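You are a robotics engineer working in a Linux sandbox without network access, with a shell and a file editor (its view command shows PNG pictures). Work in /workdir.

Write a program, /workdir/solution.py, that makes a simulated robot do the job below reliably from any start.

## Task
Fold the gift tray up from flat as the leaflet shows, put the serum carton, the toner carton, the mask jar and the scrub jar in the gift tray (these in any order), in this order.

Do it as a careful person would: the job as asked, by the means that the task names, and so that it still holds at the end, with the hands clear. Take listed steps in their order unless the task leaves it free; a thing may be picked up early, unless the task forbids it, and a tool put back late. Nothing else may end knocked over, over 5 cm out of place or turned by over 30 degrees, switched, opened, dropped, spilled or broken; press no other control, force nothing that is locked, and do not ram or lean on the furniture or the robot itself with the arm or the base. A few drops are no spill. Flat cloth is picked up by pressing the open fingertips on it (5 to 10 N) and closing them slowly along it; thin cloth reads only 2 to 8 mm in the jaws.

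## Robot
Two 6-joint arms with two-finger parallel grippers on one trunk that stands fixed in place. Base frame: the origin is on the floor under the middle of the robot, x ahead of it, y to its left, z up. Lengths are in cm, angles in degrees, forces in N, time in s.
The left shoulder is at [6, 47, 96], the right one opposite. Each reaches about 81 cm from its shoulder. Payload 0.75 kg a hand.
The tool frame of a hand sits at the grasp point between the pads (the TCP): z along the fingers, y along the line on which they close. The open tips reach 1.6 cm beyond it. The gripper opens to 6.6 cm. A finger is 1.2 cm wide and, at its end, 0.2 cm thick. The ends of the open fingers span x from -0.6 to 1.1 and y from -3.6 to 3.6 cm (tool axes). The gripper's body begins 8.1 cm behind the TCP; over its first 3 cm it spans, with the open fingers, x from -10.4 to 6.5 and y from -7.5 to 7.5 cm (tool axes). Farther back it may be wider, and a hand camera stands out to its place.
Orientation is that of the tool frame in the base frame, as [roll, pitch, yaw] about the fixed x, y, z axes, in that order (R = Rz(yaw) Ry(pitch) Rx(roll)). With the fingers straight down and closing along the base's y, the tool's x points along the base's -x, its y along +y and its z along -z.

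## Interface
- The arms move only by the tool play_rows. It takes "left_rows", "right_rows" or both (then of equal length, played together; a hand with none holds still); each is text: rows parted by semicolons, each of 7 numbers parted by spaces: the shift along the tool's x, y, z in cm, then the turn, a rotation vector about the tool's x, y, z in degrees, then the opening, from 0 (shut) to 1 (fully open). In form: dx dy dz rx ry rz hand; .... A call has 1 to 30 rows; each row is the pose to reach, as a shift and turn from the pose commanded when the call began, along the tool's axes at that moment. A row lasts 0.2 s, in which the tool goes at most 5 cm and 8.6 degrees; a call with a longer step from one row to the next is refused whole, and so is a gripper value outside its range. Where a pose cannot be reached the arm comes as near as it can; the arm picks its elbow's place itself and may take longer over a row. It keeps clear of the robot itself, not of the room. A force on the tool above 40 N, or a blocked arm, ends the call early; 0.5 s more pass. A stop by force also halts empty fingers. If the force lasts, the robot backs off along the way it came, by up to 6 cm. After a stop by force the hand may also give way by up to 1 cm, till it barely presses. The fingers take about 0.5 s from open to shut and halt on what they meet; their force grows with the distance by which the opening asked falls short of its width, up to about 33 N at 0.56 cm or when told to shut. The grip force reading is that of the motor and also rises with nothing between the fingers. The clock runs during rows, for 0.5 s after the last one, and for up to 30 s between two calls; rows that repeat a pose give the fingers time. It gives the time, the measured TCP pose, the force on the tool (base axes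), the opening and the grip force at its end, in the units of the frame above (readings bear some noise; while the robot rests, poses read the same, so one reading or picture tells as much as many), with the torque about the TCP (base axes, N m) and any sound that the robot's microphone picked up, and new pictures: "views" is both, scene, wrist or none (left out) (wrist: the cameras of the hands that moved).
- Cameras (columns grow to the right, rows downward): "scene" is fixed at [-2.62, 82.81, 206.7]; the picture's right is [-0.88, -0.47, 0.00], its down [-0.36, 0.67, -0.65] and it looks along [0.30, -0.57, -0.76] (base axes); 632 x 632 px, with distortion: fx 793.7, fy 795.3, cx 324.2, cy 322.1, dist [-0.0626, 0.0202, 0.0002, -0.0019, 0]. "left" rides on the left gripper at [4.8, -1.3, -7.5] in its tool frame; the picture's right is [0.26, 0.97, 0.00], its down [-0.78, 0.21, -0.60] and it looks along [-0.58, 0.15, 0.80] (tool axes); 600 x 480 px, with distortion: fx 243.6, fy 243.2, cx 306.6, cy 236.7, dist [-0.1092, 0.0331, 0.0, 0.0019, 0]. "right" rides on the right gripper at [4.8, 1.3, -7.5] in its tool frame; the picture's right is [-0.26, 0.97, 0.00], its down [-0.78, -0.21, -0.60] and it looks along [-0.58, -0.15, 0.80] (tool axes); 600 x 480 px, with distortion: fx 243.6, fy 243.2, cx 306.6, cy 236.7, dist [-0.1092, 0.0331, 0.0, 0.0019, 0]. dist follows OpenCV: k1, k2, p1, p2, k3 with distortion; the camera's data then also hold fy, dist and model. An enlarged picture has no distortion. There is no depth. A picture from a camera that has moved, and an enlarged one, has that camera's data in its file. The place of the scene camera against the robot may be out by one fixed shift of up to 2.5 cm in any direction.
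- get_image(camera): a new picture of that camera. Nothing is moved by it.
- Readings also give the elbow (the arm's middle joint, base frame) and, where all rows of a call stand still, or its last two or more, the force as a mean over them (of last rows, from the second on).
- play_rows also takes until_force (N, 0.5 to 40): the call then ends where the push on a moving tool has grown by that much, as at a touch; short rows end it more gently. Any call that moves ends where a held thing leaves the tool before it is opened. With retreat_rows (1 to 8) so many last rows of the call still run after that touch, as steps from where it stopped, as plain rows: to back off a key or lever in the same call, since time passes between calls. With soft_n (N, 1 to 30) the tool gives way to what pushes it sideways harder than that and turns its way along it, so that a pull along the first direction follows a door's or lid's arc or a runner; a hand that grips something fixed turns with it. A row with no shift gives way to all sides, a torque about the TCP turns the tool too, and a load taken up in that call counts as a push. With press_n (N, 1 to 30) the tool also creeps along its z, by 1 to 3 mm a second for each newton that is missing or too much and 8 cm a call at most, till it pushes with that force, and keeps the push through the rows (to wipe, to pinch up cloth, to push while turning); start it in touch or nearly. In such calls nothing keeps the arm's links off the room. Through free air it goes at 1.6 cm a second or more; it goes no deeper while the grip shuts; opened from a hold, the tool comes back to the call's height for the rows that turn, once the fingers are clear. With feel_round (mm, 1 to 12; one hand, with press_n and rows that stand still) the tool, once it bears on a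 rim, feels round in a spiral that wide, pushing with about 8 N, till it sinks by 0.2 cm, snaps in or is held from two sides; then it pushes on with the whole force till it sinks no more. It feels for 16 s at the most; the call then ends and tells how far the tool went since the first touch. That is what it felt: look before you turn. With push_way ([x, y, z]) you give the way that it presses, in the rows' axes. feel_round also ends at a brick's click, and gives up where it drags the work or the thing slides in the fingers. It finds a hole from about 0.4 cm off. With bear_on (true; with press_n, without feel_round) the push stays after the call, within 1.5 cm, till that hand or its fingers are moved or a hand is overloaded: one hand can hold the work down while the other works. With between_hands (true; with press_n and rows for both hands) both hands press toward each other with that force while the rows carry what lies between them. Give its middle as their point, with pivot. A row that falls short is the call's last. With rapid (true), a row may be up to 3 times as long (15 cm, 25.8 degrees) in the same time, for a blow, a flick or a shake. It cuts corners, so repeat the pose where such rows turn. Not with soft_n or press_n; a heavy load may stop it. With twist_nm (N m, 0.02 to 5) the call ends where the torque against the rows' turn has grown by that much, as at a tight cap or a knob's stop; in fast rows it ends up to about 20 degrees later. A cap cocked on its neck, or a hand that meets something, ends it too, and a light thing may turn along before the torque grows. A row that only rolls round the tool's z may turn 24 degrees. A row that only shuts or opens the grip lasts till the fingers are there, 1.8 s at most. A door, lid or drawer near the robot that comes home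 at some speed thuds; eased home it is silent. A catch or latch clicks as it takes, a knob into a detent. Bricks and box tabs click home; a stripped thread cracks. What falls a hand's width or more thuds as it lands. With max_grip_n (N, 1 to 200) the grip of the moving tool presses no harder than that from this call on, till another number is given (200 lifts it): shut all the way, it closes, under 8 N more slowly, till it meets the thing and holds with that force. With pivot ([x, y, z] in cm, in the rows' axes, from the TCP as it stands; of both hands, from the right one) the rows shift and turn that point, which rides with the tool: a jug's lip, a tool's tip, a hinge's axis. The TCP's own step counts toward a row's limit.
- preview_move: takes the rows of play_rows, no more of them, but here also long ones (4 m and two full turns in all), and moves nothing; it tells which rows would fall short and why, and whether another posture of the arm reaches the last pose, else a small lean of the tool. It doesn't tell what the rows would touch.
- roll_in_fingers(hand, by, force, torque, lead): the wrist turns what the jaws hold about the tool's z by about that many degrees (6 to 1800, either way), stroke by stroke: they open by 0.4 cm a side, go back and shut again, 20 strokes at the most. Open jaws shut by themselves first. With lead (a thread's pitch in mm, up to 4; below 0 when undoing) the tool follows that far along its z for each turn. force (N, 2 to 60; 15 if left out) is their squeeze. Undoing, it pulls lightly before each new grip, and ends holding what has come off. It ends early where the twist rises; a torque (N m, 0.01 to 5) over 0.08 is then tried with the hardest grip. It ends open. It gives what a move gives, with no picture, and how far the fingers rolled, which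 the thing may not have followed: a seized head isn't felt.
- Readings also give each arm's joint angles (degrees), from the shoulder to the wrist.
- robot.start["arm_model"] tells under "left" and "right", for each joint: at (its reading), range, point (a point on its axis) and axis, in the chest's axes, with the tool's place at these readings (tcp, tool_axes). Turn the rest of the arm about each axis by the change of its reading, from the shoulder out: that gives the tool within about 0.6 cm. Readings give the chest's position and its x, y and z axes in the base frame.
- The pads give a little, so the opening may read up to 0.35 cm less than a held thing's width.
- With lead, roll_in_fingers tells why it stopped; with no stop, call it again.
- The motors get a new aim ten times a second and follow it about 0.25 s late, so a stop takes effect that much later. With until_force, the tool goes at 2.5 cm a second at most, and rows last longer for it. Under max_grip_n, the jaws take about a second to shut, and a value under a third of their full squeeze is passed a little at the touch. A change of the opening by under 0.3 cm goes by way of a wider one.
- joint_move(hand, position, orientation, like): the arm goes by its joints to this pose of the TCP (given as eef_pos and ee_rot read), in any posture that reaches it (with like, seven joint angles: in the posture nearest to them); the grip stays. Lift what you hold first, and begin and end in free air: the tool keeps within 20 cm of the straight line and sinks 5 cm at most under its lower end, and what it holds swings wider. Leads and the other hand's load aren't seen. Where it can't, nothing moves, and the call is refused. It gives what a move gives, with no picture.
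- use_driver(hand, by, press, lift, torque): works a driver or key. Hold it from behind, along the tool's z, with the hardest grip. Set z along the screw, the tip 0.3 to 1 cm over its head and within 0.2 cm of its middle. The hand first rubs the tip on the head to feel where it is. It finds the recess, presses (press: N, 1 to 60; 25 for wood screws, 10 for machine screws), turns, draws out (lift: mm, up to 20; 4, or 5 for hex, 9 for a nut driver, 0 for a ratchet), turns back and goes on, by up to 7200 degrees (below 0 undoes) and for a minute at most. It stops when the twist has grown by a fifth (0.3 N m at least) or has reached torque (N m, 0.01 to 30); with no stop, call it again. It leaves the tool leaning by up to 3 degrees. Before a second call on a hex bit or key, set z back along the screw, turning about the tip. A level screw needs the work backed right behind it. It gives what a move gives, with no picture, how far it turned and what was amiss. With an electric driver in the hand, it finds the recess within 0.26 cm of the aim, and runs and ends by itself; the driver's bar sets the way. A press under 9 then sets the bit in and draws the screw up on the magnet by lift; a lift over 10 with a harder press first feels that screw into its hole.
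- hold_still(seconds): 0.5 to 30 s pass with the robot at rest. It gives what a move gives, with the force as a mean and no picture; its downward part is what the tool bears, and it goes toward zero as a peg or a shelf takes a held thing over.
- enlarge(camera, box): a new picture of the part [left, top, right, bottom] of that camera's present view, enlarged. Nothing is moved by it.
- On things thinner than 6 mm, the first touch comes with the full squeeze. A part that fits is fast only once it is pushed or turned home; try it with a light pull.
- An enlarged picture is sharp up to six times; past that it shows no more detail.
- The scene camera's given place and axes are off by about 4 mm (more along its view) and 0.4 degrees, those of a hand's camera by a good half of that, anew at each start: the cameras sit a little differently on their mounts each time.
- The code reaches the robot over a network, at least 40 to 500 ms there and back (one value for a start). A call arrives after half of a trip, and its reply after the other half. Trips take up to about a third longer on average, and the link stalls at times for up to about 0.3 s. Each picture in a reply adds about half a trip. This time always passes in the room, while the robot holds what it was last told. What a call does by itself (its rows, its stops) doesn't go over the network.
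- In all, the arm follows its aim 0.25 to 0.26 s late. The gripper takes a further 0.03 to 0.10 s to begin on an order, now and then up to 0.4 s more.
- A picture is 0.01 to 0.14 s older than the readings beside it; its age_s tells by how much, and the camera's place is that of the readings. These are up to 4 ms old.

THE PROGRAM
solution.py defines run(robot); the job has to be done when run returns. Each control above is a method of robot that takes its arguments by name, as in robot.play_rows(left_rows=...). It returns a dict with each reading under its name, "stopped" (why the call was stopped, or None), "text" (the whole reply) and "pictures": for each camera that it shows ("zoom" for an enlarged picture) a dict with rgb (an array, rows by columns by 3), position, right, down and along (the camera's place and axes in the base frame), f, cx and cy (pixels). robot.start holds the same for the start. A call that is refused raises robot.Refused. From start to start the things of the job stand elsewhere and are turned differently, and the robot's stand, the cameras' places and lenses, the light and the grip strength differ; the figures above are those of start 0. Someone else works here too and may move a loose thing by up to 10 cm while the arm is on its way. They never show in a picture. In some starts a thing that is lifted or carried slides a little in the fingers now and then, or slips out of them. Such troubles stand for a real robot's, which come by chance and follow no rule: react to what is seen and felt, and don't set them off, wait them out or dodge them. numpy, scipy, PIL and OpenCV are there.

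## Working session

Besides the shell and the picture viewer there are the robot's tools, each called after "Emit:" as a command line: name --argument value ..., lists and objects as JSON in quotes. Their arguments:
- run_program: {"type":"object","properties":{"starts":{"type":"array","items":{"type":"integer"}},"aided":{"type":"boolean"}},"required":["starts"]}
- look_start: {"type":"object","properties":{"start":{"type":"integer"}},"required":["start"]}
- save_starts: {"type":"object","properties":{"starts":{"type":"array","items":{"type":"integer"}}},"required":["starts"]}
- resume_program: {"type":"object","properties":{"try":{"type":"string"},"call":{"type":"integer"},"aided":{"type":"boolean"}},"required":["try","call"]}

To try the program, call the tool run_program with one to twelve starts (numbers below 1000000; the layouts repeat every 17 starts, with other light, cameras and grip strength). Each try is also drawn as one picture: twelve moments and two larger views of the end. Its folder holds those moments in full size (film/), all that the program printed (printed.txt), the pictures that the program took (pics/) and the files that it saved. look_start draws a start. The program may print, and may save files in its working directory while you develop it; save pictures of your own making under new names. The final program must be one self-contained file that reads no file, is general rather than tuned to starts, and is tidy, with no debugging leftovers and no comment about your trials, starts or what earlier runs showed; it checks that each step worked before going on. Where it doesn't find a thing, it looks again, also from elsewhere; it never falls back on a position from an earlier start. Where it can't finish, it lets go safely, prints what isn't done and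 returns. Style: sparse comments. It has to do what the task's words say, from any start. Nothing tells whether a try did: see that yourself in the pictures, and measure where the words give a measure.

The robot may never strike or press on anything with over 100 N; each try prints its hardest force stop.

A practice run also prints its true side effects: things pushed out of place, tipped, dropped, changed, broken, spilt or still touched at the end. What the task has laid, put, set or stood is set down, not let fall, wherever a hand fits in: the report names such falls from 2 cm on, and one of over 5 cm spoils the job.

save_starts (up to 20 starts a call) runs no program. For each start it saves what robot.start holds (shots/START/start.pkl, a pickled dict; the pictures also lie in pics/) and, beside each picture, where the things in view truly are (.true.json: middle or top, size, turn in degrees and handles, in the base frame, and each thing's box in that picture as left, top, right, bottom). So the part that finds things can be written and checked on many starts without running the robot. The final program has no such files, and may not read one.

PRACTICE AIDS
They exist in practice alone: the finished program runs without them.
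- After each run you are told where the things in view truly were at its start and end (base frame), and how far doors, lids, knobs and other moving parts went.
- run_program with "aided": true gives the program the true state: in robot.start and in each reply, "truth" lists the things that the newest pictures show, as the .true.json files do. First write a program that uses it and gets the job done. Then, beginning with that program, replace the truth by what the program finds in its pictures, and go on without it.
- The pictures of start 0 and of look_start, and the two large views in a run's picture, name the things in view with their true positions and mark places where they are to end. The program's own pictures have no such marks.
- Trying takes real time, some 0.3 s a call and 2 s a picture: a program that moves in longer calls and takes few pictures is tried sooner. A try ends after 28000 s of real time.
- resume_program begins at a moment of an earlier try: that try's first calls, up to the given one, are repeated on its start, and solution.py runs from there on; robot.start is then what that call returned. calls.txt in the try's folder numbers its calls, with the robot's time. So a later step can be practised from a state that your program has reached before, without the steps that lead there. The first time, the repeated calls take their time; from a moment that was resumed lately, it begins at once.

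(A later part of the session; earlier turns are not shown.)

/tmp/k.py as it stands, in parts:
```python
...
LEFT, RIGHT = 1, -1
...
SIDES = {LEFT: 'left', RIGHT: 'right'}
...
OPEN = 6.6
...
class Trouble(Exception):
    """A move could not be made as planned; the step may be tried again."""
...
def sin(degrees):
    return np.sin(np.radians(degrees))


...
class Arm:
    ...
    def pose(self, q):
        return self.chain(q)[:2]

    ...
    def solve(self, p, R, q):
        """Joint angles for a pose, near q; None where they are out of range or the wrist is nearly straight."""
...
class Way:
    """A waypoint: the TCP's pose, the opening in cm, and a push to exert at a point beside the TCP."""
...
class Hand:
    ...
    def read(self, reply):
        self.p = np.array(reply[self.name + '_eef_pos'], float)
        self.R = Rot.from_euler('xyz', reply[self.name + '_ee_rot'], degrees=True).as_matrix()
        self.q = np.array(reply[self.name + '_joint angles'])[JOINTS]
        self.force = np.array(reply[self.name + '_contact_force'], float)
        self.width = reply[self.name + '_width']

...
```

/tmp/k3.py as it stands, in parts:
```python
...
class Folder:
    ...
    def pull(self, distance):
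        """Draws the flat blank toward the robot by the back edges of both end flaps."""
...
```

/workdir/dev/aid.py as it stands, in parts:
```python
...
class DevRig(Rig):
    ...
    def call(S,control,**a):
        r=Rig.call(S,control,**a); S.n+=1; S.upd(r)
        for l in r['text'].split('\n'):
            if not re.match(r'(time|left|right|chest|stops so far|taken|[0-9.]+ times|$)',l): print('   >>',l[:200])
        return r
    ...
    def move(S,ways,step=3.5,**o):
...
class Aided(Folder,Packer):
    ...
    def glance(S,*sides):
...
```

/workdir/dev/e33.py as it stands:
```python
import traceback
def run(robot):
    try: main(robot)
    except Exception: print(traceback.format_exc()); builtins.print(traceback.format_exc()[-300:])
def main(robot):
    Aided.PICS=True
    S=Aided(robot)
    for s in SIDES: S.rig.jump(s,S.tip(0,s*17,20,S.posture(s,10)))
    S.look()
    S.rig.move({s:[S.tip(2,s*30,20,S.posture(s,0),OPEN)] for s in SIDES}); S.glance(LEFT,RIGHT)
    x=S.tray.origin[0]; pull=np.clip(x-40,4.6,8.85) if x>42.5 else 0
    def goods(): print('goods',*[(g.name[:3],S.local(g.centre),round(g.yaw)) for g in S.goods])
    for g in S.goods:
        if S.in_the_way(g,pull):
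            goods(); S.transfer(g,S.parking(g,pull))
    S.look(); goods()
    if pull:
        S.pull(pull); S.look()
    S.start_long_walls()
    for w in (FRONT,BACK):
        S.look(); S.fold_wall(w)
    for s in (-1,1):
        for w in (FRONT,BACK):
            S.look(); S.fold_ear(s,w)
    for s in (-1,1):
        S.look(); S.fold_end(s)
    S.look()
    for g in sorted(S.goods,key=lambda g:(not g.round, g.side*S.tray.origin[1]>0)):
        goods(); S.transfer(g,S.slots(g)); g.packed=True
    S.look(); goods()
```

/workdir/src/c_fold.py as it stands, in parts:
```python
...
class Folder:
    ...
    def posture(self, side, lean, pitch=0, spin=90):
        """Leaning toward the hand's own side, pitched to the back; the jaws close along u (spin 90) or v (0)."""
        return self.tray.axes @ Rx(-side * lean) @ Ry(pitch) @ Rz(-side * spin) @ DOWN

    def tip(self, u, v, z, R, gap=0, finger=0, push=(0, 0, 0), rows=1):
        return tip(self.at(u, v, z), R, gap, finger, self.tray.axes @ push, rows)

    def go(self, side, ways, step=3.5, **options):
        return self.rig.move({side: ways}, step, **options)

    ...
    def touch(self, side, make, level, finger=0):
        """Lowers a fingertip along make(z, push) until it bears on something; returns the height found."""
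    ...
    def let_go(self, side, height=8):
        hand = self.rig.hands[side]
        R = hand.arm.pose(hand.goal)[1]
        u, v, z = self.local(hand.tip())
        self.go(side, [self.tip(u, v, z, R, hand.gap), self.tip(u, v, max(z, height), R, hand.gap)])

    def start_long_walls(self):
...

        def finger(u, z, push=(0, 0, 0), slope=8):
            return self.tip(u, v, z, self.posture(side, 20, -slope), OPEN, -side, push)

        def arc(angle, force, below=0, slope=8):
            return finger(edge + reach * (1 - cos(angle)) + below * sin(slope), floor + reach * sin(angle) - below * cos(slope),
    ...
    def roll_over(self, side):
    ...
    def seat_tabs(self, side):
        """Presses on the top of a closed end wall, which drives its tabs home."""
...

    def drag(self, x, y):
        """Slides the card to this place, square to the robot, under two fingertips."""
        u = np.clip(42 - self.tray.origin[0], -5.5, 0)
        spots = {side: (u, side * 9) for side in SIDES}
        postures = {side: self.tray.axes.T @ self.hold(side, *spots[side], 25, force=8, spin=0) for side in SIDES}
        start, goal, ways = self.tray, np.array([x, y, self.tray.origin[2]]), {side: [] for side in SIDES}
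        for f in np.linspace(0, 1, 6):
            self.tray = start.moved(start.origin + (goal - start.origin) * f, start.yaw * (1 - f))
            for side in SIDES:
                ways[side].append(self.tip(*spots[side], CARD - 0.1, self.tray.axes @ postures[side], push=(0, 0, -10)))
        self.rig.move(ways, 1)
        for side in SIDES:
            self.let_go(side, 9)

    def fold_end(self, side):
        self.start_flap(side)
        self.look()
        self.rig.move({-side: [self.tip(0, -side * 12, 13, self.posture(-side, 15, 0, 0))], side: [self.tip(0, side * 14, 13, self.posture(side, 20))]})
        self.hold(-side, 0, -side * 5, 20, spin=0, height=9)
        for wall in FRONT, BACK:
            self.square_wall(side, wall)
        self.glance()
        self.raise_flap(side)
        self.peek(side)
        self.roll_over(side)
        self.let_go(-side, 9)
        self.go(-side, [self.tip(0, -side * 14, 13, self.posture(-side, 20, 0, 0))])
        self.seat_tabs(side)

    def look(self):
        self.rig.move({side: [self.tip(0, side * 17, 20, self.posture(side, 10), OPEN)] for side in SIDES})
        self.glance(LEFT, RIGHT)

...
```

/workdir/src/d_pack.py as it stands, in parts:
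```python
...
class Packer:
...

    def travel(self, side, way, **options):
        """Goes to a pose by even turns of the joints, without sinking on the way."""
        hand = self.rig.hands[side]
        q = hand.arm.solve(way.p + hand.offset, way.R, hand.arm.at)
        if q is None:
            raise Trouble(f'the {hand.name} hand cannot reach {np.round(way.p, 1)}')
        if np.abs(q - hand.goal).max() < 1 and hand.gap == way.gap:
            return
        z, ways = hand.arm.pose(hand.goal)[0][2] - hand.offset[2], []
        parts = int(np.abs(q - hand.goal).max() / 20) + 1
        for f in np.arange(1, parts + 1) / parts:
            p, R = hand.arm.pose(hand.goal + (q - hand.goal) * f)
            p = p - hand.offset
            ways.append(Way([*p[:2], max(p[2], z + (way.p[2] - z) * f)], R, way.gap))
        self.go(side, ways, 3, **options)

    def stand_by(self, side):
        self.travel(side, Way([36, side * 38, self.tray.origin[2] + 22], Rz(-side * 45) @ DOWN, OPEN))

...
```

Emit:
run_program --starts '[4,10,8,13]' --aided true

```text
start 4: the program ran to its end; ended at 108 s after 51 calls; force stops 0; side effects: gift tray back is still touched; picture: runs/062_start4/film.png
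truly, at the start (base frame, cm): gift tray middle [39.2, 6.1, 74.9], turned -88.0 degrees; serum carton middle [29.0, 41.6, 76.5], turned 84.0 degrees; gift tray inside top [39.6, 6.1, 75.1], turned -88.0 degrees; toner carton middle [32.0, -27.8, 76.5], turned -112.0 degrees; mask jar middle [55.9, 26.7, 76.8], turned 121.0 degrees; scrub jar middle [57.7, -3.8, 76.8], turned -161.0 degrees; gift tray left inner wall middle [38.7, 27.0, 74.9], turned to 0.0 degrees (shut 90.0, open 0.0); gift tray left wall top middle [38.8, 24.2, 74.9], turned to 0.0 degrees (shut 90.0, open 0.0); gift tray left outer wall middle [38.8, 21.3, 74.9], turned to 0.0 degrees (shut 90.0, open 0.0); gift tray left back ear middle [48.4, 21.8, 74.9], turned to 0.0 degrees (shut 90.0, open 0.0); gift tray left front ear middle [29.2, 21.3, 74.9], turned to 0.0 degrees (shut 90.0, open 0.0); gift tray right front ear middle [30.1, -9.5, 74.9], turned to 0.0 degrees (shut 90.0, open 0.0); gift tray right outer wall middle [39.6, -9.0, 74.9], turned to 0.0 degrees (shut 90.0, open 0.0); gift tray front wall middle [29.5, 5.9, 74.9], turned to 0.0 degrees (shut 90.0, open 0.0); gift tray right wall top middle [39.7, -11.9, 74.9], turned to 0.0 degrees (shut 90.0, open 0.0); blue work board middle [41.2, 6.2, 74.4], turned -88.0 degrees
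truly, at the end (base frame, cm): gift tray middle [40.1, 7.3, 76.4], turned -87.0 degrees; serum carton middle [29.0, 41.7, 76.5], turned 84.0 degrees; gift tray inside top [40.5, 7.3, 76.5], turned -87.0 degrees; toner carton middle [32.1, -27.7, 76.5], turned -112.0 degrees; mask jar middle [55.9, 26.8, 76.8], turned 121.0 degrees; scrub jar middle [57.8, -3.7, 76.8], turned -161.0 degrees; gift tray back wall middle [49.6, 7.8, 74.9], turned to 11.7 degrees (shut 90.0, open 0.0); gift tray right front ear middle [31.5, -8.6, 78.4], turned to 0.0 degrees (shut 90.0, open 0.0); gift tray front wall middle [30.6, 6.8, 78.4], turned to 1.4 degrees (shut 90.0, open 0.0); blue work board middle [41.3, 6.3, 74.4], turned -88.0 degrees; gift tray right back ear middle [50.3, -7.6, 75.0], turned to 1.1 degrees (shut 90.0, open 0.0); gift tray right outer wall middle [40.8, -7.8, 76.5], turned to 2.3 degrees (shut 90.0, open 0.0); gift tray right wall top middle [41.0, -10.7, 76.6], turned to -0.0 degrees (shut 90.0, open 0.0); gift tray right inner wall middle [41.2, -13.5, 76.7], turned to -0.0 degrees (shut 90.0, open 0.0); gift tray left back ear middle [48.7, 23.2, 75.0], turned to 0.1 degrees (shut 90.0, open 0.0); gift tray left outer wall middle [39.3, 22.4, 76.5], turned to 1.4 degrees (shut 90.0, open 0.0)
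truly, parts that move: gift tray left inner wall turns from 90 (shut) to 0 (open) degrees: 0 at the start, 0 to 0 on the way, 0 at the end; gift tray left wall top turns from 90 (shut) to 0 (open) degrees: 0 at the start, 0 to 0 on the way, 0 at the end; gift tray left outer wall turns from 90 (shut) to 0 (open) degrees: 0 at the start, 0 to 1.4 on the way, 1.4 at the end; gift tray left back ear turns from 90 (shut) to 0 (open) degrees: 0 at the start, 0 to 0.1 on the way, 0.1 at the end; gift tray left front ear turns from 90 (shut) to 0 (open) degrees: 0 at the start, 0 to 0 on the way, 0 at the end; gift tray right front ear turns from 90 (shut) to 0 (open) degrees: 0 at the start, 0 to 0 on the way, 0 at the end; gift tray right outer wall turns from 90 (shut) to 0 (open) degrees: 0 at the start, 0 to 2.3 on the way, 2.3 at the end; gift tray front wall turns from 90 (shut) to 0 (open) degrees: 0 at the start, -0.4 to 4.1 on the way, 1.4 at the end

start 10: the program ran to its end; ended at 115 s after 51 calls; force stops 0; side effects: gift tray back is still touched; picture: runs/062_start10/film.png
truly, at the start (base frame, cm): gift tray middle [39.9, 2.4, 74.9], turned -91.0 degrees; serum carton middle [32.2, 40.6, 76.3], turned -22.0 degrees; gift tray inside top [40.3, 2.4, 75.1], turned -91.0 degrees; toner carton middle [57.2, -19.3, 76.5], turned 108.0 degrees; mask jar middle [49.6, 43.4, 76.0], turned 176.0 degrees; scrub jar middle [57.8, -2.9, 76.8], turned -123.0 degrees; gift tray right front ear middle [30.0, -12.8, 74.9], turned to 0.0 degrees (shut 90.0, open 0.0); gift tray right outer wall middle [39.6, -12.8, 74.9], turned to 0.0 degrees (shut 90.0, open 0.0); gift tray right wall top middle [39.6, -15.7, 74.9], turned to -0.0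 degrees (shut 90.0, open 0.0); gift tray right inner wall middle [39.5, -18.5, 74.9], turned to -0.0 degrees (shut 90.0, open 0.0); gift tray left inner wall middle [40.4, 23.2, 74.9], turned to -0.0 degrees (shut 90.0, open 0.0); gift tray left wall top middle [40.3, 20.4, 74.9], turned to -0.0 degrees (shut 90.0, open 0.0); gift tray left front ear middle [30.7, 18.0, 74.9], turned to 0.0 degrees (shut 90.0, open 0.0); gift tray left outer wall middle [40.3, 17.5, 74.9], turned to 0.0 degrees (shut 90.0, open 0.0); gift tray front wall middle [30.2, 2.6, 74.9], turned to -0.0 degrees (shut 90.0, open 0.0); gift tray right back ear middle [49.2, -13.2, 74.9], turned to 0.0 degrees (shut 90.0, open 0.0)
truly, at the end (base frame, cm): gift tray middle [40.7, 3.0, 76.3], turned -88.0 degrees; serum carton middle [32.2, 40.7, 76.2], turned -21.0 degrees; gift tray inside top [41.1, 3.0, 76.4], turned -88.0 degrees; toner carton middle [57.2, -19.2, 76.5], turned 108.0 degrees; mask jar middle [49.6, 43.4, 76.0], turned 176.0 degrees; scrub jar middle [57.9, -2.8, 76.8], turned -123.0 degrees; gift tray back wall middle [50.3, 3.3, 74.9], turned to 11.2 degrees (shut 90.0, open 0.0); gift tray front wall middle [31.2, 2.8, 78.3], turned to 1.4 degrees (shut 90.0, open 0.0); blue work board middle [42.0, 2.4, 74.4], turned -91.0 degrees; gift tray right back ear middle [50.6, -12.1, 75.0], turned to 0.7 degrees (shut 90.0, open 0.0); gift tray left back ear middle [49.7, 18.7, 75.0], turned to 0.2 degrees (shut 90.0, open 0.0); gift tray right outer wall middle [41.1, -12.1, 76.4], turned to 1.4 degrees (shut 90.0, open 0.0); gift tray right wall top middle [41.2, -15.0, 76.5], turned to -0.0 degrees (shut 90.0, open 0.0); gift tray left outer wall middle [40.3, 18.2, 76.4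], turned to 1.3 degrees (shut 90.0, open 0.0); gift tray right inner wall middle [41.3, -17.8, 76.5], turned to -0.0 degrees (shut 90.0, open 0.0); gift tray left front ear middle [30.9, 18.2, 78.3], turned to -0.0 degrees (shut 90.0, open 0.0)
truly, parts that move: gift tray right front ear turns from 90 (shut) to 0 (open) degrees: 0 at the start, -0.1 to 0 on the way, -0 at the end; gift tray right outer wall turns from 90 (shut) to 0 (open) degrees: 0 at the start, 0 to 1.4 on the way, 1.4 at the end; gift tray right wall top turns from 90 (shut) to 0 (open) degrees: -0 at the start, -0 to -0 on the way, -0 at the end; gift tray right inner wall turns from 90 (shut) to 0 (open) degrees: -0 at the start, -0 to -0 on the way, -0 at the end; gift tray left inner wall turns from 90 (shut) to 0 (open) degrees: -0 at the start, -0 to -0 on the way, -0 at the end; gift tray left wall top turns from 90 (shut) to 0 (open) degrees: -0 at the start, -0 to -0 on the way, -0 at the end; gift tray left front ear turns from 90 (shut) to 0 (open) degrees: 0 at the start, 0 to 0 on the way, -0 at the end; gift tray left outer wall turns from 90 (shut) to 0 (open) degrees: 0 at the start, 0 to 1.3 on the way, 1.3 at the end

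start 8: the program ran to its end; ended at 110 s after 51 calls; force stops 0; side effects: gift tray back is still touched; picture: runs/062_start8/film.png
truly, at the start (base frame, cm): gift tray middle [39.5, 7.0, 74.9], turned -90.0 degrees; serum carton middle [54.2, 44.7, 76.2], turned 179.0 degrees; gift tray inside top [39.9, 7.0, 75.1], turned -90.0 degrees; toner carton middle [57.5, -18.8, 76.5], turned -120.0 degrees; mask jar middle [41.7, 36.9, 76.8], turned 107.0 degrees; scrub jar middle [57.3, -3.8, 76.8], turned 95.0 degrees; gift tray right front ear middle [29.9, -8.4, 74.9], turned to 0.0 degrees (shut 90.0, open 0.0); gift tray right outer wall middle [39.5, -8.1, 74.9], turned to 0.0 degrees (shut 90.0, open 0.0); gift tray right wall top middle [39.5, -11.0, 74.9], turned to -0.0 degrees (shut 90.0, open 0.0); gift tray right inner wall middle [39.5, -13.9, 74.9], turned to -0.0 degrees (shut 90.0, open 0.0); gift tray left wall top middle [39.5, 25.1, 74.9], turned to -0.0 degrees (shut 90.0, open 0.0); gift tray left front ear middle [29.9, 22.4, 74.9], turned to 0.0 degrees (shut 90.0, open 0.0); gift tray left outer wall middle [39.5, 22.2, 74.9], turned to 0.0 degrees (shut 90.0, open 0.0); gift tray left inner wall middle [39.5, 27.9, 74.9], turned to -0.0 degrees (shut 90.0, open 0.0); gift tray right back ear middle [49.1, -8.4, 74.9], turned to 0.0 degrees (shut 90.0, open 0.0); gift tray front wall middle [29.8, 7.0, 74.9], turned to 0.0 degrees (shut 90.0, open 0.0)
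truly, at the end (base frame, cm): gift tray middle [40.5, 7.7, 76.4], turned -88.0 degrees; serum carton middle [54.2, 44.7, 76.2], turned -180.0 degrees; gift tray inside top [40.9, 7.7, 76.5], turned -88.0 degrees; toner carton middle [57.6, -18.7, 76.5], turned -120.0 degrees; mask jar middle [41.7, 37.0, 76.8], turned 107.0 degrees; scrub jar middle [57.4, -3.7, 76.8], turned 95.0 degrees; gift tray back wall middle [50.1, 8.0, 74.9], turned to 11.8 degrees (shut 90.0, open 0.0); gift tray right front ear middle [31.7, -8.0, 78.5], turned to 0.3 degrees (shut 90.0, open 0.0); gift tray front wall middle [31.0, 7.4, 78.5], turned to 1.4 degrees (shut 90.0, open 0.0); blue work board middle [41.6, 7.1, 74.4], turned -90.0 degrees; gift tray right back ear middle [50.4, -7.4, 75.0], turned to 2.0 degrees (shut 90.0, open 0.0); gift tray right outer wall middle [41.0, -7.4, 76.5], turned to 1.3 degrees (shut 90.0, open 0.0); gift tray right wall top middle [41.1, -10.3, 76.6], turned to -0.0 degrees (shut 90.0, open 0.0); gift tray right inner wall middle [41.2, -13.1, 76.6], turned to -0.0 degrees (shut 90.0, open 0.0); gift tray left back ear middle [49.4, 23.5, 75.0], turned to 0.5 degrees (shut 90.0, open 0.0); gift tray left outer wall middle [40.0, 22.9, 76.5], turned to 0.4 degrees (shut 90.0, open 0.0)
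truly, parts that move: gift tray right front ear turns from 90 (shut) to 0 (open) degrees: 0 at the start, 0 to 0.3 on the way, 0.3 at the end; gift tray right outer wall turns from 90 (shut) to 0 (open) degrees: 0 at the start, 0 to 1.3 on the way, 1.3 at the end; gift tray right wall top turns from 90 (shut) to 0 (open) degrees: -0 at the start, -0 to -0 on the way, -0 at the end; gift tray right inner wall turns from 90 (shut) to 0 (open) degrees: -0 at the start, -0 to -0 on the way, -0 at the end; gift tray left wall top turns from 90 (shut) to 0 (open) degrees: -0 at the start, -0 to -0 on the way, -0 at the end; gift tray left front ear turns from 90 (shut) to 0 (open) degrees: 0 at the start, 0 to 0 on the way, 0 at the end; gift tray left outer wall turns from 90 (shut) to 0 (open) degrees: 0 at the start, 0 to 0.4 on the way, 0.4 at the end; gift tray left inner wall turns from 90 (shut) to 0 (open) degrees: -0 at the start, -0 to -0 on the way, -0 at the end

start 13: the program ran to its end; ended at 104 s after 51 calls; force stops 0; side effects: gift tray back is still touched; picture: runs/062_start13/film.png
truly, at the start (base frame, cm): gift tray middle [39.0, -5.0, 74.9], turned -89.0 degrees; serum carton middle [43.3, 32.0, 76.4], turned -35.0 degrees; gift tray inside top [39.4, -5.0, 75.1], turned -89.0 degrees; toner carton middle [57.4, -1.2, 76.5], turned 132.0 degrees; mask jar middle [30.1, 36.4, 76.0], turned -174.0 degrees; scrub jar middle [31.5, -32.0, 76.8], turned -93.0 degrees; gift tray left front ear middle [29.2, 10.3, 74.9], turned to 0.0 degrees (shut 90.0, open 0.0); gift tray front wall middle [29.3, -5.1, 74.9], turned to 0.0 degrees (shut 90.0, open 0.0); gift tray right front ear middle [29.7, -20.6, 74.9], turned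 to 0.0 degrees (shut 90.0, open 0.0); gift tray left outer wall middle [38.8, 10.1, 74.9], turned to 0.0 degrees (shut 90.0, open 0.0); gift tray left wall top middle [38.8, 13.0, 74.9], turned to 0.0 degrees (shut 90.0, open 0.0); gift tray left inner wall middle [38.8, 15.9, 74.9], turned to 0.0 degrees (shut 90.0, open 0.0); gift tray right outer wall middle [39.2, -20.2, 74.9], turned to 0.0 degrees (shut 90.0, open 0.0); blue work board middle [41.0, -5.0, 74.4], turned -89.0 degrees; gift tray right wall top middle [39.3, -23.1, 74.9], turned to 0.0 degrees (shut 90.0, open 0.0); gift tray right inner wall middle [39.3, -25.9, 74.9], turned to 0.0 degrees (shut 90.0, open 0.0)
truly, at the end (base frame, cm): gift tray middle [40.0, -5.5, 76.5], turned -91.0 degrees; serum carton middle [43.4, 32.0, 76.4], turned -34.0 degrees; gift tray inside top [40.4, -5.6, 76.6], turned -91.0 degrees; toner carton middle [57.4, -1.2, 76.5], turned 132.0 degrees; mask jar middle [30.1, 36.4, 76.0], turned -174.0 degrees; scrub jar middle [31.5, -32.1, 76.8], turned -93.0 degrees; gift tray back wall middle [49.5, -5.7, 74.9], turned to 12.6 degrees (shut 90.0, open 0.0); gift tray front wall middle [30.5, -5.3, 78.7], turned to 1.4 degrees (shut 90.0, open 0.0); gift tray left front ear middle [31.0, 10.1, 78.7], turned to -0.1 degrees (shut 90.0, open 0.0); blue work board middle [41.1, -5.1, 74.4], turned -89.0 degrees; gift tray left back ear middle [49.7, 9.7, 75.0], turned to 1.5 degrees (shut 90.0, open 0.0); gift tray left outer wall middle [40.3, 9.6, 76.6], turned to 2.3 degrees (shut 90.0, open 0.0); gift tray left wall top middle [40.4, 12.5, 76.7], turned to -0.0 degrees (shut 90.0, open 0.0); gift tray right back ear middle [49.1, -21.2, 75.0], turned to 0.4 degrees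 (shut 90.0, open 0.0); gift tray left inner wall middle [40.5, 15.3, 76.8], turned to -0.0 degrees (shut 90.0, open 0.0); gift tray right outer wall middle [39.7, -20.7, 76.6], turned to 1.5 degrees (shut 90.0, open 0.0)
truly, parts that move: gift tray left front ear turns from 90 (shut) to 0 (open) degrees: 0 at the start, -0.1 to 0 on the way, -0.1 at the end; gift tray front wall turns from 90 (shut) to 0 (open) degrees: 0 at the start, 0 to 3.8 on the way, 1.4 at the end; gift tray right front ear turns from 90 (shut) to 0 (open) degrees: 0 at the start, 0 to 0 on the way, 0 at the end; gift tray left outer wall turns from 90 (shut) to 0 (open) degrees: 0 at the start, 0 to 2.3 on the way, 2.3 at the end; gift tray left wall top turns from 90 (shut) to 0 (open) degrees: 0 at the start, 0 to 0 on the way, -0 at the end; gift tray left inner wall turns from 90 (shut) to 0 (open) degrees: 0 at the start, 0 to 0 on the way, -0 at the end; gift tray right outer wall turns from 90 (shut) to 0 (open) degrees: 0 at the start, 0 to 1.5 on the way, 1.5 at the end; gift tray right wall top turns from 90 (shut) to 0 (open) degrees: 0 at the start, 0 to 0 on the way, -0 at the end
```

```bash
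cd /workdir; for r in runs/062*; do echo $r; grep -h TRIAL $r/log.txt | cut -c1-200; done; grep -il "short" runs/061_start4/*; grep -i "short" runs/061_start4/calls.txt | head -3
```

```text
runs/062_start10
TRIAL 8 20 105 floor -0.23 edge -12.62 [-14.1  -6.7  12.8] -> 1 [40.0, 2.5, 75.0] 0.5 [-8.1 -6.6  8.1]
TRIAL 8 20 90 floor -0.26 edge -12.45 [-13.9  -6.    7.2] -> 2 [40.0, 2.6, 75.2] 2.0 [-8.2 -6.5  8.1]
TRIAL 8 20 115 floor -0.21 edge -12.51 [-14.5  -5.5   8.1] -> 27 [40.8, 2.6, 78.3] 26.6 [-10.2  -5.4   8.2]
TRIAL 8 20 75 floor 0.04 edge -10.16 [-3.9 -3.6  2.5] -> 3 [40.0, 2.7, 75.4] 3.3 [-6.  -6.4  8.3]
TRIAL 4 20 105 floor -0.32 edge -12.38 [-14.5  -7.1   8.5] -> 27 [40.9, 2.8, 78.3] 26.7 [-10.   -5.3   8.2]
TRIAL 12 20 105 floor -0.15 edge -11.90 [-9.6 -3.2  5.8] -> 31 [41.3, 2.9, 78.7] 30.4 [-8.9 -5.8  8.3]
TRIAL 8 12 105 floor -0.22 edge -12.26 [-16.3  -7.3   4.8] -> 30 [41.3, 2.9, 78.6] 29.6 [-9.4 -5.8  8.3]
TRIAL 8 28 105 floor -0.31 edge -12.03 [-12.1  -5.9   5.1] -> 31 [41.5, 3.0, 78.6] 30.1 [-9.1 -5.6  8. ]
TRIAL 8 20 125 floor -0.17 edge -12.14 [-12.3  -4.9   6. ] -> 33 [41.7, 3.0, 78.8] 32.1 [-8.9 -5.8  8.3]
runs/062_start13
TRIAL 8 20 105 floor -0.10 edge -12.11 [-11.1   5.2   5.4] -> 0 [39.1, -5.1, 75.0] -0.1 [-7.7  9.1  8.2]
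TRIAL 8 20 90 floor -0.12 edge -11.89 [-10.8   5.    4.6] -> 24 [39.9, -5.1, 77.9] 23.7 [-10.    8.1   8.1]
TRIAL 8 20 115 floor -0.11 edge -11.86 [-11.1   3.4   4.2] -> 32 [40.5, -5.2, 78.8] 31.8 [-8.7  8.3  8.3]
TRIAL 8 20 75 floor -0.15 edge -12.02 [-12.1   6.1   9.3] -> 26 [40.2, -5.2, 78.2] 26.1 [-9.9  8.   8.2]
TRIAL 4 20 105 floor -0.05 edge -11.93 [-13.1   8.2   7.4] -> 31 [40.6, -5.3, 78.6] 30.4 [-9.   8.3  8.3]
TRIAL 12 20 105 floor -0.12 edge -11.06 [-8.1  5.9  2.8] -> 34 [40.9, -5.4, 79.0] 33.9 [-7.4  8.9  8. ]
TRIAL 8 12 105 floor -0.03 edge -11.63 [-12.1   5.7   8. ] -> 33 [40.9, -5.5, 78.9] 32.6 [-8.3  8.5  8.3]
TRIAL 8 28 105 floor -0.05 edge -11.60 [-11.9   5.1   3.6] -> 34 [41.0, -5.5, 79.0] 33.4 [-8.1  8.7  8.1]
TRIAL 8 20 125 floor -0.09 edge -11.87 [-10.8   6.5   7.2] -> 35 [41.1, -5.6, 79.0] 34.2 [-8.4  8.6  8.2]
runs/062_start4
TRIAL 8 20 105 floor 0.18 edge -12.18 [-14.4  -8.2   7.8] -> 23 [39.9, 6.3, 77.8] 22.9 [-10.4  -9.2   8.3]
TRIAL 8 20 90 floor 0.15 edge -12.03 [-12.2  -7.5   6.4] -> 26 [40.1, 6.6, 78.1] 25.8 [-9.9 -9.2  8.4]
TRIAL 8 20 115 floor 0.18 edge -11.72 [-12.1  -7.4   6.3] -> 31 [40.5, 6.8, 78.7] 30.6 [-8.9 -9.4  8.5]
TRIAL 8 20 75 floor 0.14 edge -12.07 [-11.4  -6.1   6.5] -> 4 [39.5, 6.8, 75.4] 3.6 [ -7.8 -10.2   8.4]
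TRIAL 4 20 105 floor 0.20 edge -11.95 [-15.3 -10.9   8.8] -> 28 [40.4, 7.0, 78.3] 27.5 [-9.6 -9.4  8.4]
TRIAL 12 20 105 floor 0.16 edge -11.30 [-9.5 -6.9  4.3] -> 32 [40.8, 7.1, 78.8] 31.8 [-8.1 -9.6  8.4]
TRIAL 8 12 105 floor 0.21 edge -11.66 [-14.   -8.5   6.9] -> 31 [40.8, 7.2, 78.6] 30.6 [-8.8 -9.4  8.6]
TRIAL 8 28 105 floor 0.21 edge -11.48 [-11.5  -7.7   7.6] -> 32 [40.9, 7.2, 78.8] 31.8 [-8.4 -9.5  8.5]
TRIAL 8 20 125 floor 0.23 edge -11.80 [-12.1  -8.5   7.6] -> 33 [41.1, 7.3, 78.9] 32.7 [-8.6 -9.6  8.5]
runs/062_start8
TRIAL 8 20 105 floor 0.05 edge -12.25 [-14.   -9.3   8.9] -> 24 [40.3, 7.1, 77.9] 23.3 [-10.3 -10.1   8.3]
TRIAL 8 20 90 floor 0.06 edge -11.98 [-12.9  -7.3   7.9] -> 27 [40.6, 7.2, 78.3] 26.7 [ -9.6 -10.2   8.3]
TRIAL 8 20 115 floor 0.06 edge -11.82 [-13.9  -8.6   6.1] -> 32 [41.0, 7.4, 78.8] 31.2 [ -8.7 -10.4   8.4]
TRIAL 8 20 75 floor 0.02 edge -10.14 [-2.5 -4.2  2.7] -> 4 [39.9, 7.4, 75.5] 3.9 [ -5.9 -11.2   8.3]
TRIAL 4 20 105 floor 0.08 edge -12.09 [-12.2  -5.6  11.8] -> 29 [40.9, 7.5, 78.5] 28.4 [ -9.4 -10.1   8.4]
TRIAL 12 20 105 floor 0.06 edge -11.44 [-9.6 -3.9  2.6] -> 32 [41.2, 7.5, 78.8] 31.6 [ -8.3 -10.5   8.3]
TRIAL 8 12 105 floor 0.08 edge -11.71 [-12.3  -8.1   6.2] -> 31 [41.3, 7.6, 78.7] 30.7 [ -8.7 -10.4   8.6]
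TRIAL 8 28 105 floor 0.04 edge -11.57 [-10.2  -5.3   6.3] -> 32 [41.4, 7.7, 78.8] 31.8 [ -8.3 -10.6   8.3]
TRIAL 8 20 125 floor 0.08 edge -12.05 [-14.9  -9.6   9. ] -> 33 [41.5, 7.7, 78.9] 32.6 [ -8.6 -10.7   8.4]grep: runs/061_start4/film: Is a directory
grep: runs/061_start4/pics: Is a directory
```

```bash
cd /workdir; python3 - <<'E'
import re
s=open('src/c_fold.py').read()
s=s.replace("""        def finger(u, z, push=(0, 0, 0), slope=8):
            return self.tip(u, v, z, self.posture(side, 20, -slope), OPEN, -side, push)
""","""        def finger(u, z, push=(0, 0, 0), slope=8):
            # Against the flat card the lowest corner of the fingertip leads, or it would ride over the edge.
            return self.tip(u, v, z, self.posture(side, 20, -slope, 122 if slope == 8 else 90), OPEN, -side, push)
""")
a=s.index("    def drag(self, x, y):"); b=s.index("    def fold_end(self, side):")
s=s[:a]+'''    def pull(self, distance):
        """Draws the blank toward the robot, and square to it, by the back edges of its two flaps."""
        def way(side, u, z, push=0):
            return self.tip(u, side * 21, z, self.posture(side, 20, -12, 75), push=(0, 0, -push))

        self.rig.move({side: [way(side, 8.4, 8), way(side, 8.4, 2)] for side in SIDES})
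        floor = {side: self.touch(side, lambda z, push: way(side, 8.4, z, 3), 0) for side in SIDES}
        skew = 21 * sin(self.tray.yaw)
        self.rig.move({side: [way(side, 6.8, floor[side], 3), way(side, 6.8 - distance + side * skew, floor[side], 3)] for side in SIDES}, 0.8)
        self.rig.move({side: [way(side, 7.8 - distance + side * skew, z) for z in (0.5, 8)] for side in SIDES})

'''+s[b:]
s=s.replace("""        self.rig.move({side: [self.tip(0, side * 17, 20, self.posture(side, 10), OPEN)] for side in SIDES})
        self.glance(LEFT, RIGHT)""","""        self.rig.move({side: self.route(side, self.tip(0, side * 17, 20, self.posture(side, 10), OPEN)) for side in SIDES})
        self.glance(LEFT, RIGHT)""")
s=s.replace("""        self.roll_over(side)
        self.let_go(-side, 9)
        self.go(-side, [self.tip(0, -side * 14, 13, self.posture(-side, 20, 0, 0))])
        self.seat_tabs(side)
""","""        self.roll_over(side)
        self.let_go(-side, 9)
        self.look()
        if self.tray.angle['top', side] + self.tray.angle['inner', side] > 150:
            self.seat_tabs(side)
""")
open('src/c_fold.py','w').write(s)
s=open('src/d_pack.py').read()
a=s.index("    def travel(self"); b=s.index("    def stand_by")
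s=s[:a]+'''    def route(self, side, way):
        """Waypoints to a pose by even turns of the joints, without sinking on the way."""
        hand = self.rig.hands[side]
        q = hand.arm.solve(way.p + hand.offset, way.R, hand.arm.at)
        if q is None:
            raise Trouble(f'the {hand.name} hand cannot reach {np.round(way.p, 1)}')
        z, ways = hand.arm.pose(hand.goal)[0][2] - hand.offset[2], []
        parts = int(np.abs(q - hand.goal).max() / 20) + 1
        for f in np.arange(1, parts + 1) / parts:
            p, R = hand.arm.pose(hand.goal + (q - hand.goal) * f)
            p = p - hand.offset
            ways.append(Way([*p[:2], max(p[2], z + (way.p[2] - z) * f)], R, way.gap))
        return ways

    def travel(self, side, way, **options):
        self.go(side, self.route(side, way), 3, **options)

'''+s[b:]
open('src/d_pack.py','w').write(s)
s=open('dev/aid.py').read()
s=s.replace("""|$)',l): print""","""|$)',l) or 'short' in l or 'reach' in l: print""").replace("l[:200]","l[:300]")
open('dev/aid.py','w').write(s)
E
cat kk dev/k2.py dev/fake.py; sed -i 's/S.drag([^)]*)/S.pull(5)/' dev/k2.py
```

```text
#!/bin/bash
cd /workdir; cat src/a_kin.py src/b_model.py src/c_fold.py src/d_pack.py dev/res7.py dev/aid.py dev/fake.py dev/k2.py > /tmp/k.py; python3 /tmp/k.py "$@"
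print=builtins.print
import traceback
def trial(i,x,y):
    r=FakeRobot(i)
    for t in r.start['truth']:
        if t['name']=='gift tray': t['centre'][0]=x; t['centre'][1]=y
    S=Aided(r,FakeRig); S.glance=lambda *a: None
    bad=[]
    def do(f,*a):
        try: S.look(); f(*a)
        except Trouble as e: bad.append('.'.join([f.name for f in traceback.extract_tb(e.__traceback__)][1:3])+str(a))
    for s in SIDES: S.rig.jump(s,S.tip(0,s*14,14,S.posture(s,20)))
    do(S.drag,x,y); do(S.start_long_walls)
    for w in (-1,1):
        S.tray.angle['wall',w]=20; do(S.fold_wall,w)
    for s in (-1,1):
        for w in (-1,1): do(S.fold_ear,s,w)
    for s in (-1,1):
        S.tray.angle['outer',s]=12; do(S.fold_end,s)
    return bad

for x,y in eval(sys.argv[1]):
    FakeRig.low={}
    b=trial(7,x,y)
    print(x,y,b,np.round(np.min(list(FakeRig.low.values()),0),1),flush=True)
    for k,v in FakeRig.low.items():
        if v[0]<3 or v[1]<14: print('  ',k,np.round(v,1),*FakeRig.why[k])
import sys,json,pickle,glob
from scipy.spatial import cKDTree
class FakeRobot:
    class Refused(Exception): pass
    def __init__(S,i):
        S.start=pickle.load(open(f'/workdir/shots/{i}/start.pkl','rb'))
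        S.start['truth']=[t for f in glob.glob(f'/workdir/shots/{i}/pics/*.true.json') for t in json.load(open(f))['things']]
class FakeRig(DevRig):
    low={}; why={}
    def put(S,H,q,gap):
        H.force=np.array([0,0,9.]); H.q=H.goal=q; H.p,H.R=H.arm.pose(q); H.gap=gap; H.width=gap if gap>0.1 else getattr(S,"held",0.2)
    def jump(S,side,way):
        H=S.hands[side]; q=H.arm.solve(way.p,way.R,H.arm.at)
        if q is None: raise Trouble('jump')
        S.put(H,q,H.gap)
    def call(S,*a,**k): return {}
    def move(S,ways,step=3.5,**o):
        f=sys._getframe(1)
        while f.f_code.co_name in('go',): f=f.f_back
        name=f.f_back.f_code.co_name+'.'+f.f_code.co_name+':'+str(f.f_lineno)
        paths={s:S.hands[s].plan(w,step) for s,w in ways.items()}
        for i in range(max(map(len,paths.values()))):
            for s,p in paths.items():
                q,gap,w=p[min(i,len(p)-1)]; S.put(S.hands[s],q,gap)
            if i%2: continue
            A,B=[hand_points(H.p,H.R,H.gap) for H in S.hands.values()]
            d=cKDTree(A).query(B)[0].min(); q5=min(S.hands[s].q[4] for s in ways)
            x=min((P[P[:,2]<96][:,0].min() if (P[:,2]<96).any() else 99) for P in (A,B))
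            o=S.low.get(name,(99,99,99)); S.low[name]=(min(o[0],d),min(o[1],q5),min(o[2],x))
            if d<o[0]:
                dd,ii=cKDTree(A).query(B); j=dd.argmin(); HA,HB=S.hands.values()
                S.why[name]=(i,max(map(len,paths.values())),HA.R.T@(A[ii[j]]-HA.p),HB.R.T@(B[j]-HB.p),S.job.local(HA.tip()),S.job.local(HB.tip()))
        return ''
```

```bash
cd /workdir; sed -i 's/do(S.drag,x,y)/do(S.pull,5 if x>42.5 else 1)/' dev/k2.py; sed -i "s/S.tray.angle\['outer',s\]=12; do/S.tray.angle['outer',s]=12; S.tray.angle['top',s]=0; do/" dev/k2.py; time ./kk "[(52.5,1.5),(50,7),(50,-7),(47,-11),(38,-8),(38,8),(38,0)]" 2>&1 | cut -c1-250
```

```text
52.5 1.5 ['start_long_walls.hold()', 'fold_wall.choose(1,)', 'fold_end.square_wall(-1,)'] [ 0.7 20.8 29.7]
   do.fold_wall:479 [ 0.9 28.1 33.7] 12 14 [-10.6  -2.7 -11.5] [-9.1 -2.7 -8.1] [1.5 2.  0.2] [-3.2 -6.3  4.4]
   do.fold_wall:480 [ 1.9 31.2 33.4] 0 4 [-10.6  -2.7 -13.3] [-10.6  -2.7  -8.1] [1.5 2.  0.2] [-4.3 -6.3  4.6]
   fold_wall.crease:460 [ 0.7 20.8 30.5] 18 38 [-10.6  -2.7  -9.8] [-9.1 -2.7 -8.1] [1.5 2.  0.2] [-3.4 -6.   2. ]
   fold_wall.crease:461 [ 1.1 29.  33.5] 0 7 [-10.6  -2.7 -11.5] [-10.6  -2.7  -8.1] [1.5 2.  0.2] [-4.1 -6.   3. ]
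   do.fold_ear:506 [ 2.2 35.5 37.9] 10 11 [-10.6   2.7  -8.1] [-10.6  -2.7  -8.1] [-6.3  8.   1.6] [-6.1 -7.7  0.2]
   do.fold_ear:507 [ 2.3 37.  37.8] 0 4 [-10.6   2.7  -8.1] [-10.6  -1.4  -8.1] [-7.2  8.   1.8] [-6.1 -7.7  0.2]
   do.fold_ear:508 [ 2.2 34.5 38.6] 0 14 [-10.6   2.7  -8.1] [-10.6  -2.7  -8.1] [-6.3  8.   1.6] [-6.1 -7.7  0.2]
50 7 ['start_long_walls.go()', 'fold_wall.choose(1,)', 'fold_end.square_wall(-1,)'] [ 2.1 16.1 27.2]
   fold_wall.crease:460 [ 2.6 23.  28. ] 18 38 [-10.6  -2.7  -9.8] [-9.1 -2.7 -8.1] [1.5 2.  0.2] [-3.4 -6.   2. ]
   do.fold_ear:506 [ 2.1 32.8 35.4] 10 11 [-10.6   2.7  -8.1] [-10.6  -2.7  -8.1] [-6.3  8.   1.6] [-6.1 -7.7  0.2]
   do.fold_ear:507 [ 2.2 36.4 35.3] 0 4 [-10.6   2.7  -8.1] [-10.6  -1.3  -8.1] [-7.2  8.   1.8] [-6.1 -7.7  0.2]
   do.fold_ear:508 [ 2.1 32.5 36.1] 0 14 [-10.6   2.7  -8.1] [-10.6  -2.7  -8.1] [-6.3  8.   1.6] [-6.1 -7.7  0.2]
50 -7 ['start_long_walls.go()', 'fold_wall.choose(1,)', 'fold_ear.go(1, 1)', 'fold_end.square_wall(1,)'] [ 2.3 16.1 27.2]
   fold_wall.crease:460 [ 2.6 23.  28. ] 18 38 [-9.1  2.7 -8.1] [-10.6   2.7  -9.8] [-3.4  6.   2. ] [ 1.5 -2.   0.2]
   do.fold_ear:506 [ 2.3 37.8 35.4] 10 11 [-10.6   2.7  -8.1] [-10.6  -2.7  -8.1] [-6.1  7.7  0.2] [-6.3 -8.   1.6]
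   do.fold_ear:507 [ 2.4 39.3 35.3] 0 4 [-10.6   1.3  -8.1] [-10.6  -2.7  -8.1] [-6.1  7.7  0.2] [-7.2 -8.   1.8]
   do.fold_ear:508 [ 2.3 40.2 36.1] 0 14 [-10.6   2.7  -8.1] [-10.6  -2.7  -8.1] [-6.1  7.7  0.2] [-6.3 -8.   1.6]
47 -11 ['start_long_walls.go()', 'fold_ear.go(1, 1)', 'fold_end.square_wall(1,)'] [ 0.6 12.4 24.2]
   do.fold_wall:479 [ 0.9 35.6 28.2] 12 14 [-10.6   2.7  -8.1] [-10.6   2.7 -13.3] [-3.2  6.3  4.4] [ 1.5 -2.   0.2]
   do.fold_wall:480 [ 1.8 38.5 27.9] 0 4 [-10.6   2.7  -8.1] [-10.6   2.7 -13.3] [-4.3  6.3  4.6] [ 1.5 -2.   0.2]
   fold_wall.crease:460 [ 0.6 25.  25. ] 16 38 [-10.6   2.7  -8.1] [-10.6   2.7 -11.5] [-3.4  6.   2.1] [ 1.5 -2.   0.2]
   fold_wall.crease:461 [ 1.2 32.4 28. ] 0 7 [-10.6   2.7  -8.1] [-10.6   2.7 -11.5] [-4.1  6.   3. ] [ 1.5 -2.   0.2]
   do.fold_ear:506 [ 2.4 34.3 32.4] 10 11 [-10.6   2.7  -8.1] [-10.6  -2.7  -8.1] [-6.1  7.7  0.2] [-6.3 -8.   1.6]
   do.fold_ear:507 [ 2.5 34.7 32.3] 0 4 [-10.6   1.3  -8.1] [-10.6  -2.7  -8.1] [-6.1  7.7  0.2] [-7.2 -8.   1.8]
   do.fold_ear:508 [ 2.4 35.5 33.1] 0 14 [-10.6   2.7  -8.1] [-10.6  -2.7  -8.1] [-6.1  7.7  0.2] [-6.3 -8.   1.6]
   fold_end.square_wall:544 [ 6.3 12.4 26.5] 2 7 [ -3.   -7.5 -11. ] [-10.6  -1.3  -8.1] [0.  5.  0.2] [ 0.  -8.   6.5]
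   fold_end.square_wall:545 [ 5.2 13.  27.1] 4 5 [  3.   -7.5 -11. ] [-10.6  -2.7  -8.1] [0.  5.  0.2] [-7.4 -8.   4. ]
   fold_end.square_wall:546 [ 6.  13.7 26.5] 0 4 [  3.   -7.5 -11. ] [-10.6  -2.7  -8.1] [0.  5.  0.2] [-8.7 -8.   4. ]
38 -8 [] [ 2.4 15.2 15.2]
   fold_wall.crease:460 [ 2.5 15.2 16. ] 18 38 [-10.6   2.7  -8.1] [-9.1  2.7 -8.1] [-1.5  2.   0.2] [ 3.4 -6.   2. ]
   do.fold_ear:506 [ 2.4 24.4 23.4] 10 11 [-10.6   2.7  -8.1] [-10.6  -2.7  -8.1] [-6.1  7.7  0.2] [-6.3 -8.   1.6]
   do.fold_ear:507 [ 2.5 25.2 23.3] 0 4 [-10.6   1.3  -8.1] [-10.6  -2.7  -8.1] [-6.1  7.7  0.2] [-7.2 -8.   1.8]
   do.fold_ear:508 [ 2.4 25.9 24.1] 0 14 [-10.6   2.7  -8.1] [-10.6  -2.7  -8.1] [-6.1  7.7  0.2] [-6.3 -8.   1.6]
38 8 [] [ 2.2 15.3 15.2]
   fold_wall.crease:460 [ 2.5 15.3 16. ] 18 38 [-9.1 -2.7 -8.1] [-10.6  -2.7  -8.1] [3.4 6.  2. ] [-1.5 -2.   0.2]
   do.fold_ear:506 [ 2.2 23.9 23.4] 10 11 [-10.6   2.7  -8.1] [-10.6  -2.7  -8.1] [-6.3  8.   1.6] [-6.1 -7.7  0.2]
   do.fold_ear:507 [ 2.3 24.7 23.3] 0 4 [-10.6   2.7  -8.1] [-10.6  -1.4  -8.1] [-7.2  8.   1.8] [-6.1 -7.7  0.2]
   do.fold_ear:508 [ 2.2 25.3 24.1] 0 14 [-10.6   2.7  -8.1] [-10.6  -2.7  -8.1] [-6.3  8.   1.6] [-6.1 -7.7  0.2]
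38 0 [] [ 1.5 14.  17. ]
   do.fold_wall:478 [ 5.7 14.  17.8] 4 5 [-10.6  -2.7  -8.1] [-3.  -7.5 -8.1] [1.5 2.  0.2] [-8.4 -6.3  1.7]
   fold_wall.crease:460 [ 1.5 19.3 18.5] 18 38 [-10.6  -2.7  -9.8] [-10.6  -2.7  -8.1] [1.5 2.  0.2] [-3.4 -6.   2. ]
   fold_wall.crease:461 [ 2.4 24.7 21.5] 0 7 [-10.6  -2.7 -11.6] [-10.6  -2.7  -8.1] [1.5 2.  0.2] [-4.1 -6.   3. ]
   do.fold_ear:506 [ 2.2 24.9 23.4] 10 11 [-10.6  -2.7  -8.1] [-10.6   2.7  -8.1] [-6.3  8.   1.6] [-6.1 -7.7  0.2]
   do.fold_ear:507 [ 2.3 28.3 23.3] 0 4 [-10.6  -1.3  -8.1] [-10.6   2.7  -8.1] [-7.2  8.   1.8] [-6.1 -7.7  0.2]
   do.fold_ear:508 [ 2.2 28.3 24.1] 0 14 [-10.6  -2.7  -8.1] [-10.6   2.7  -8.1] [-6.3  8.   1.6] [-6.1 -7.7  0.2]
real	0m34.079s
user	0m33.695s
sys	0m0.165s
```

```bash
cd /workdir; RES=7 ./mk2 dev/e33.py; python3 -c "import solution"
```

```text
(no output)
```

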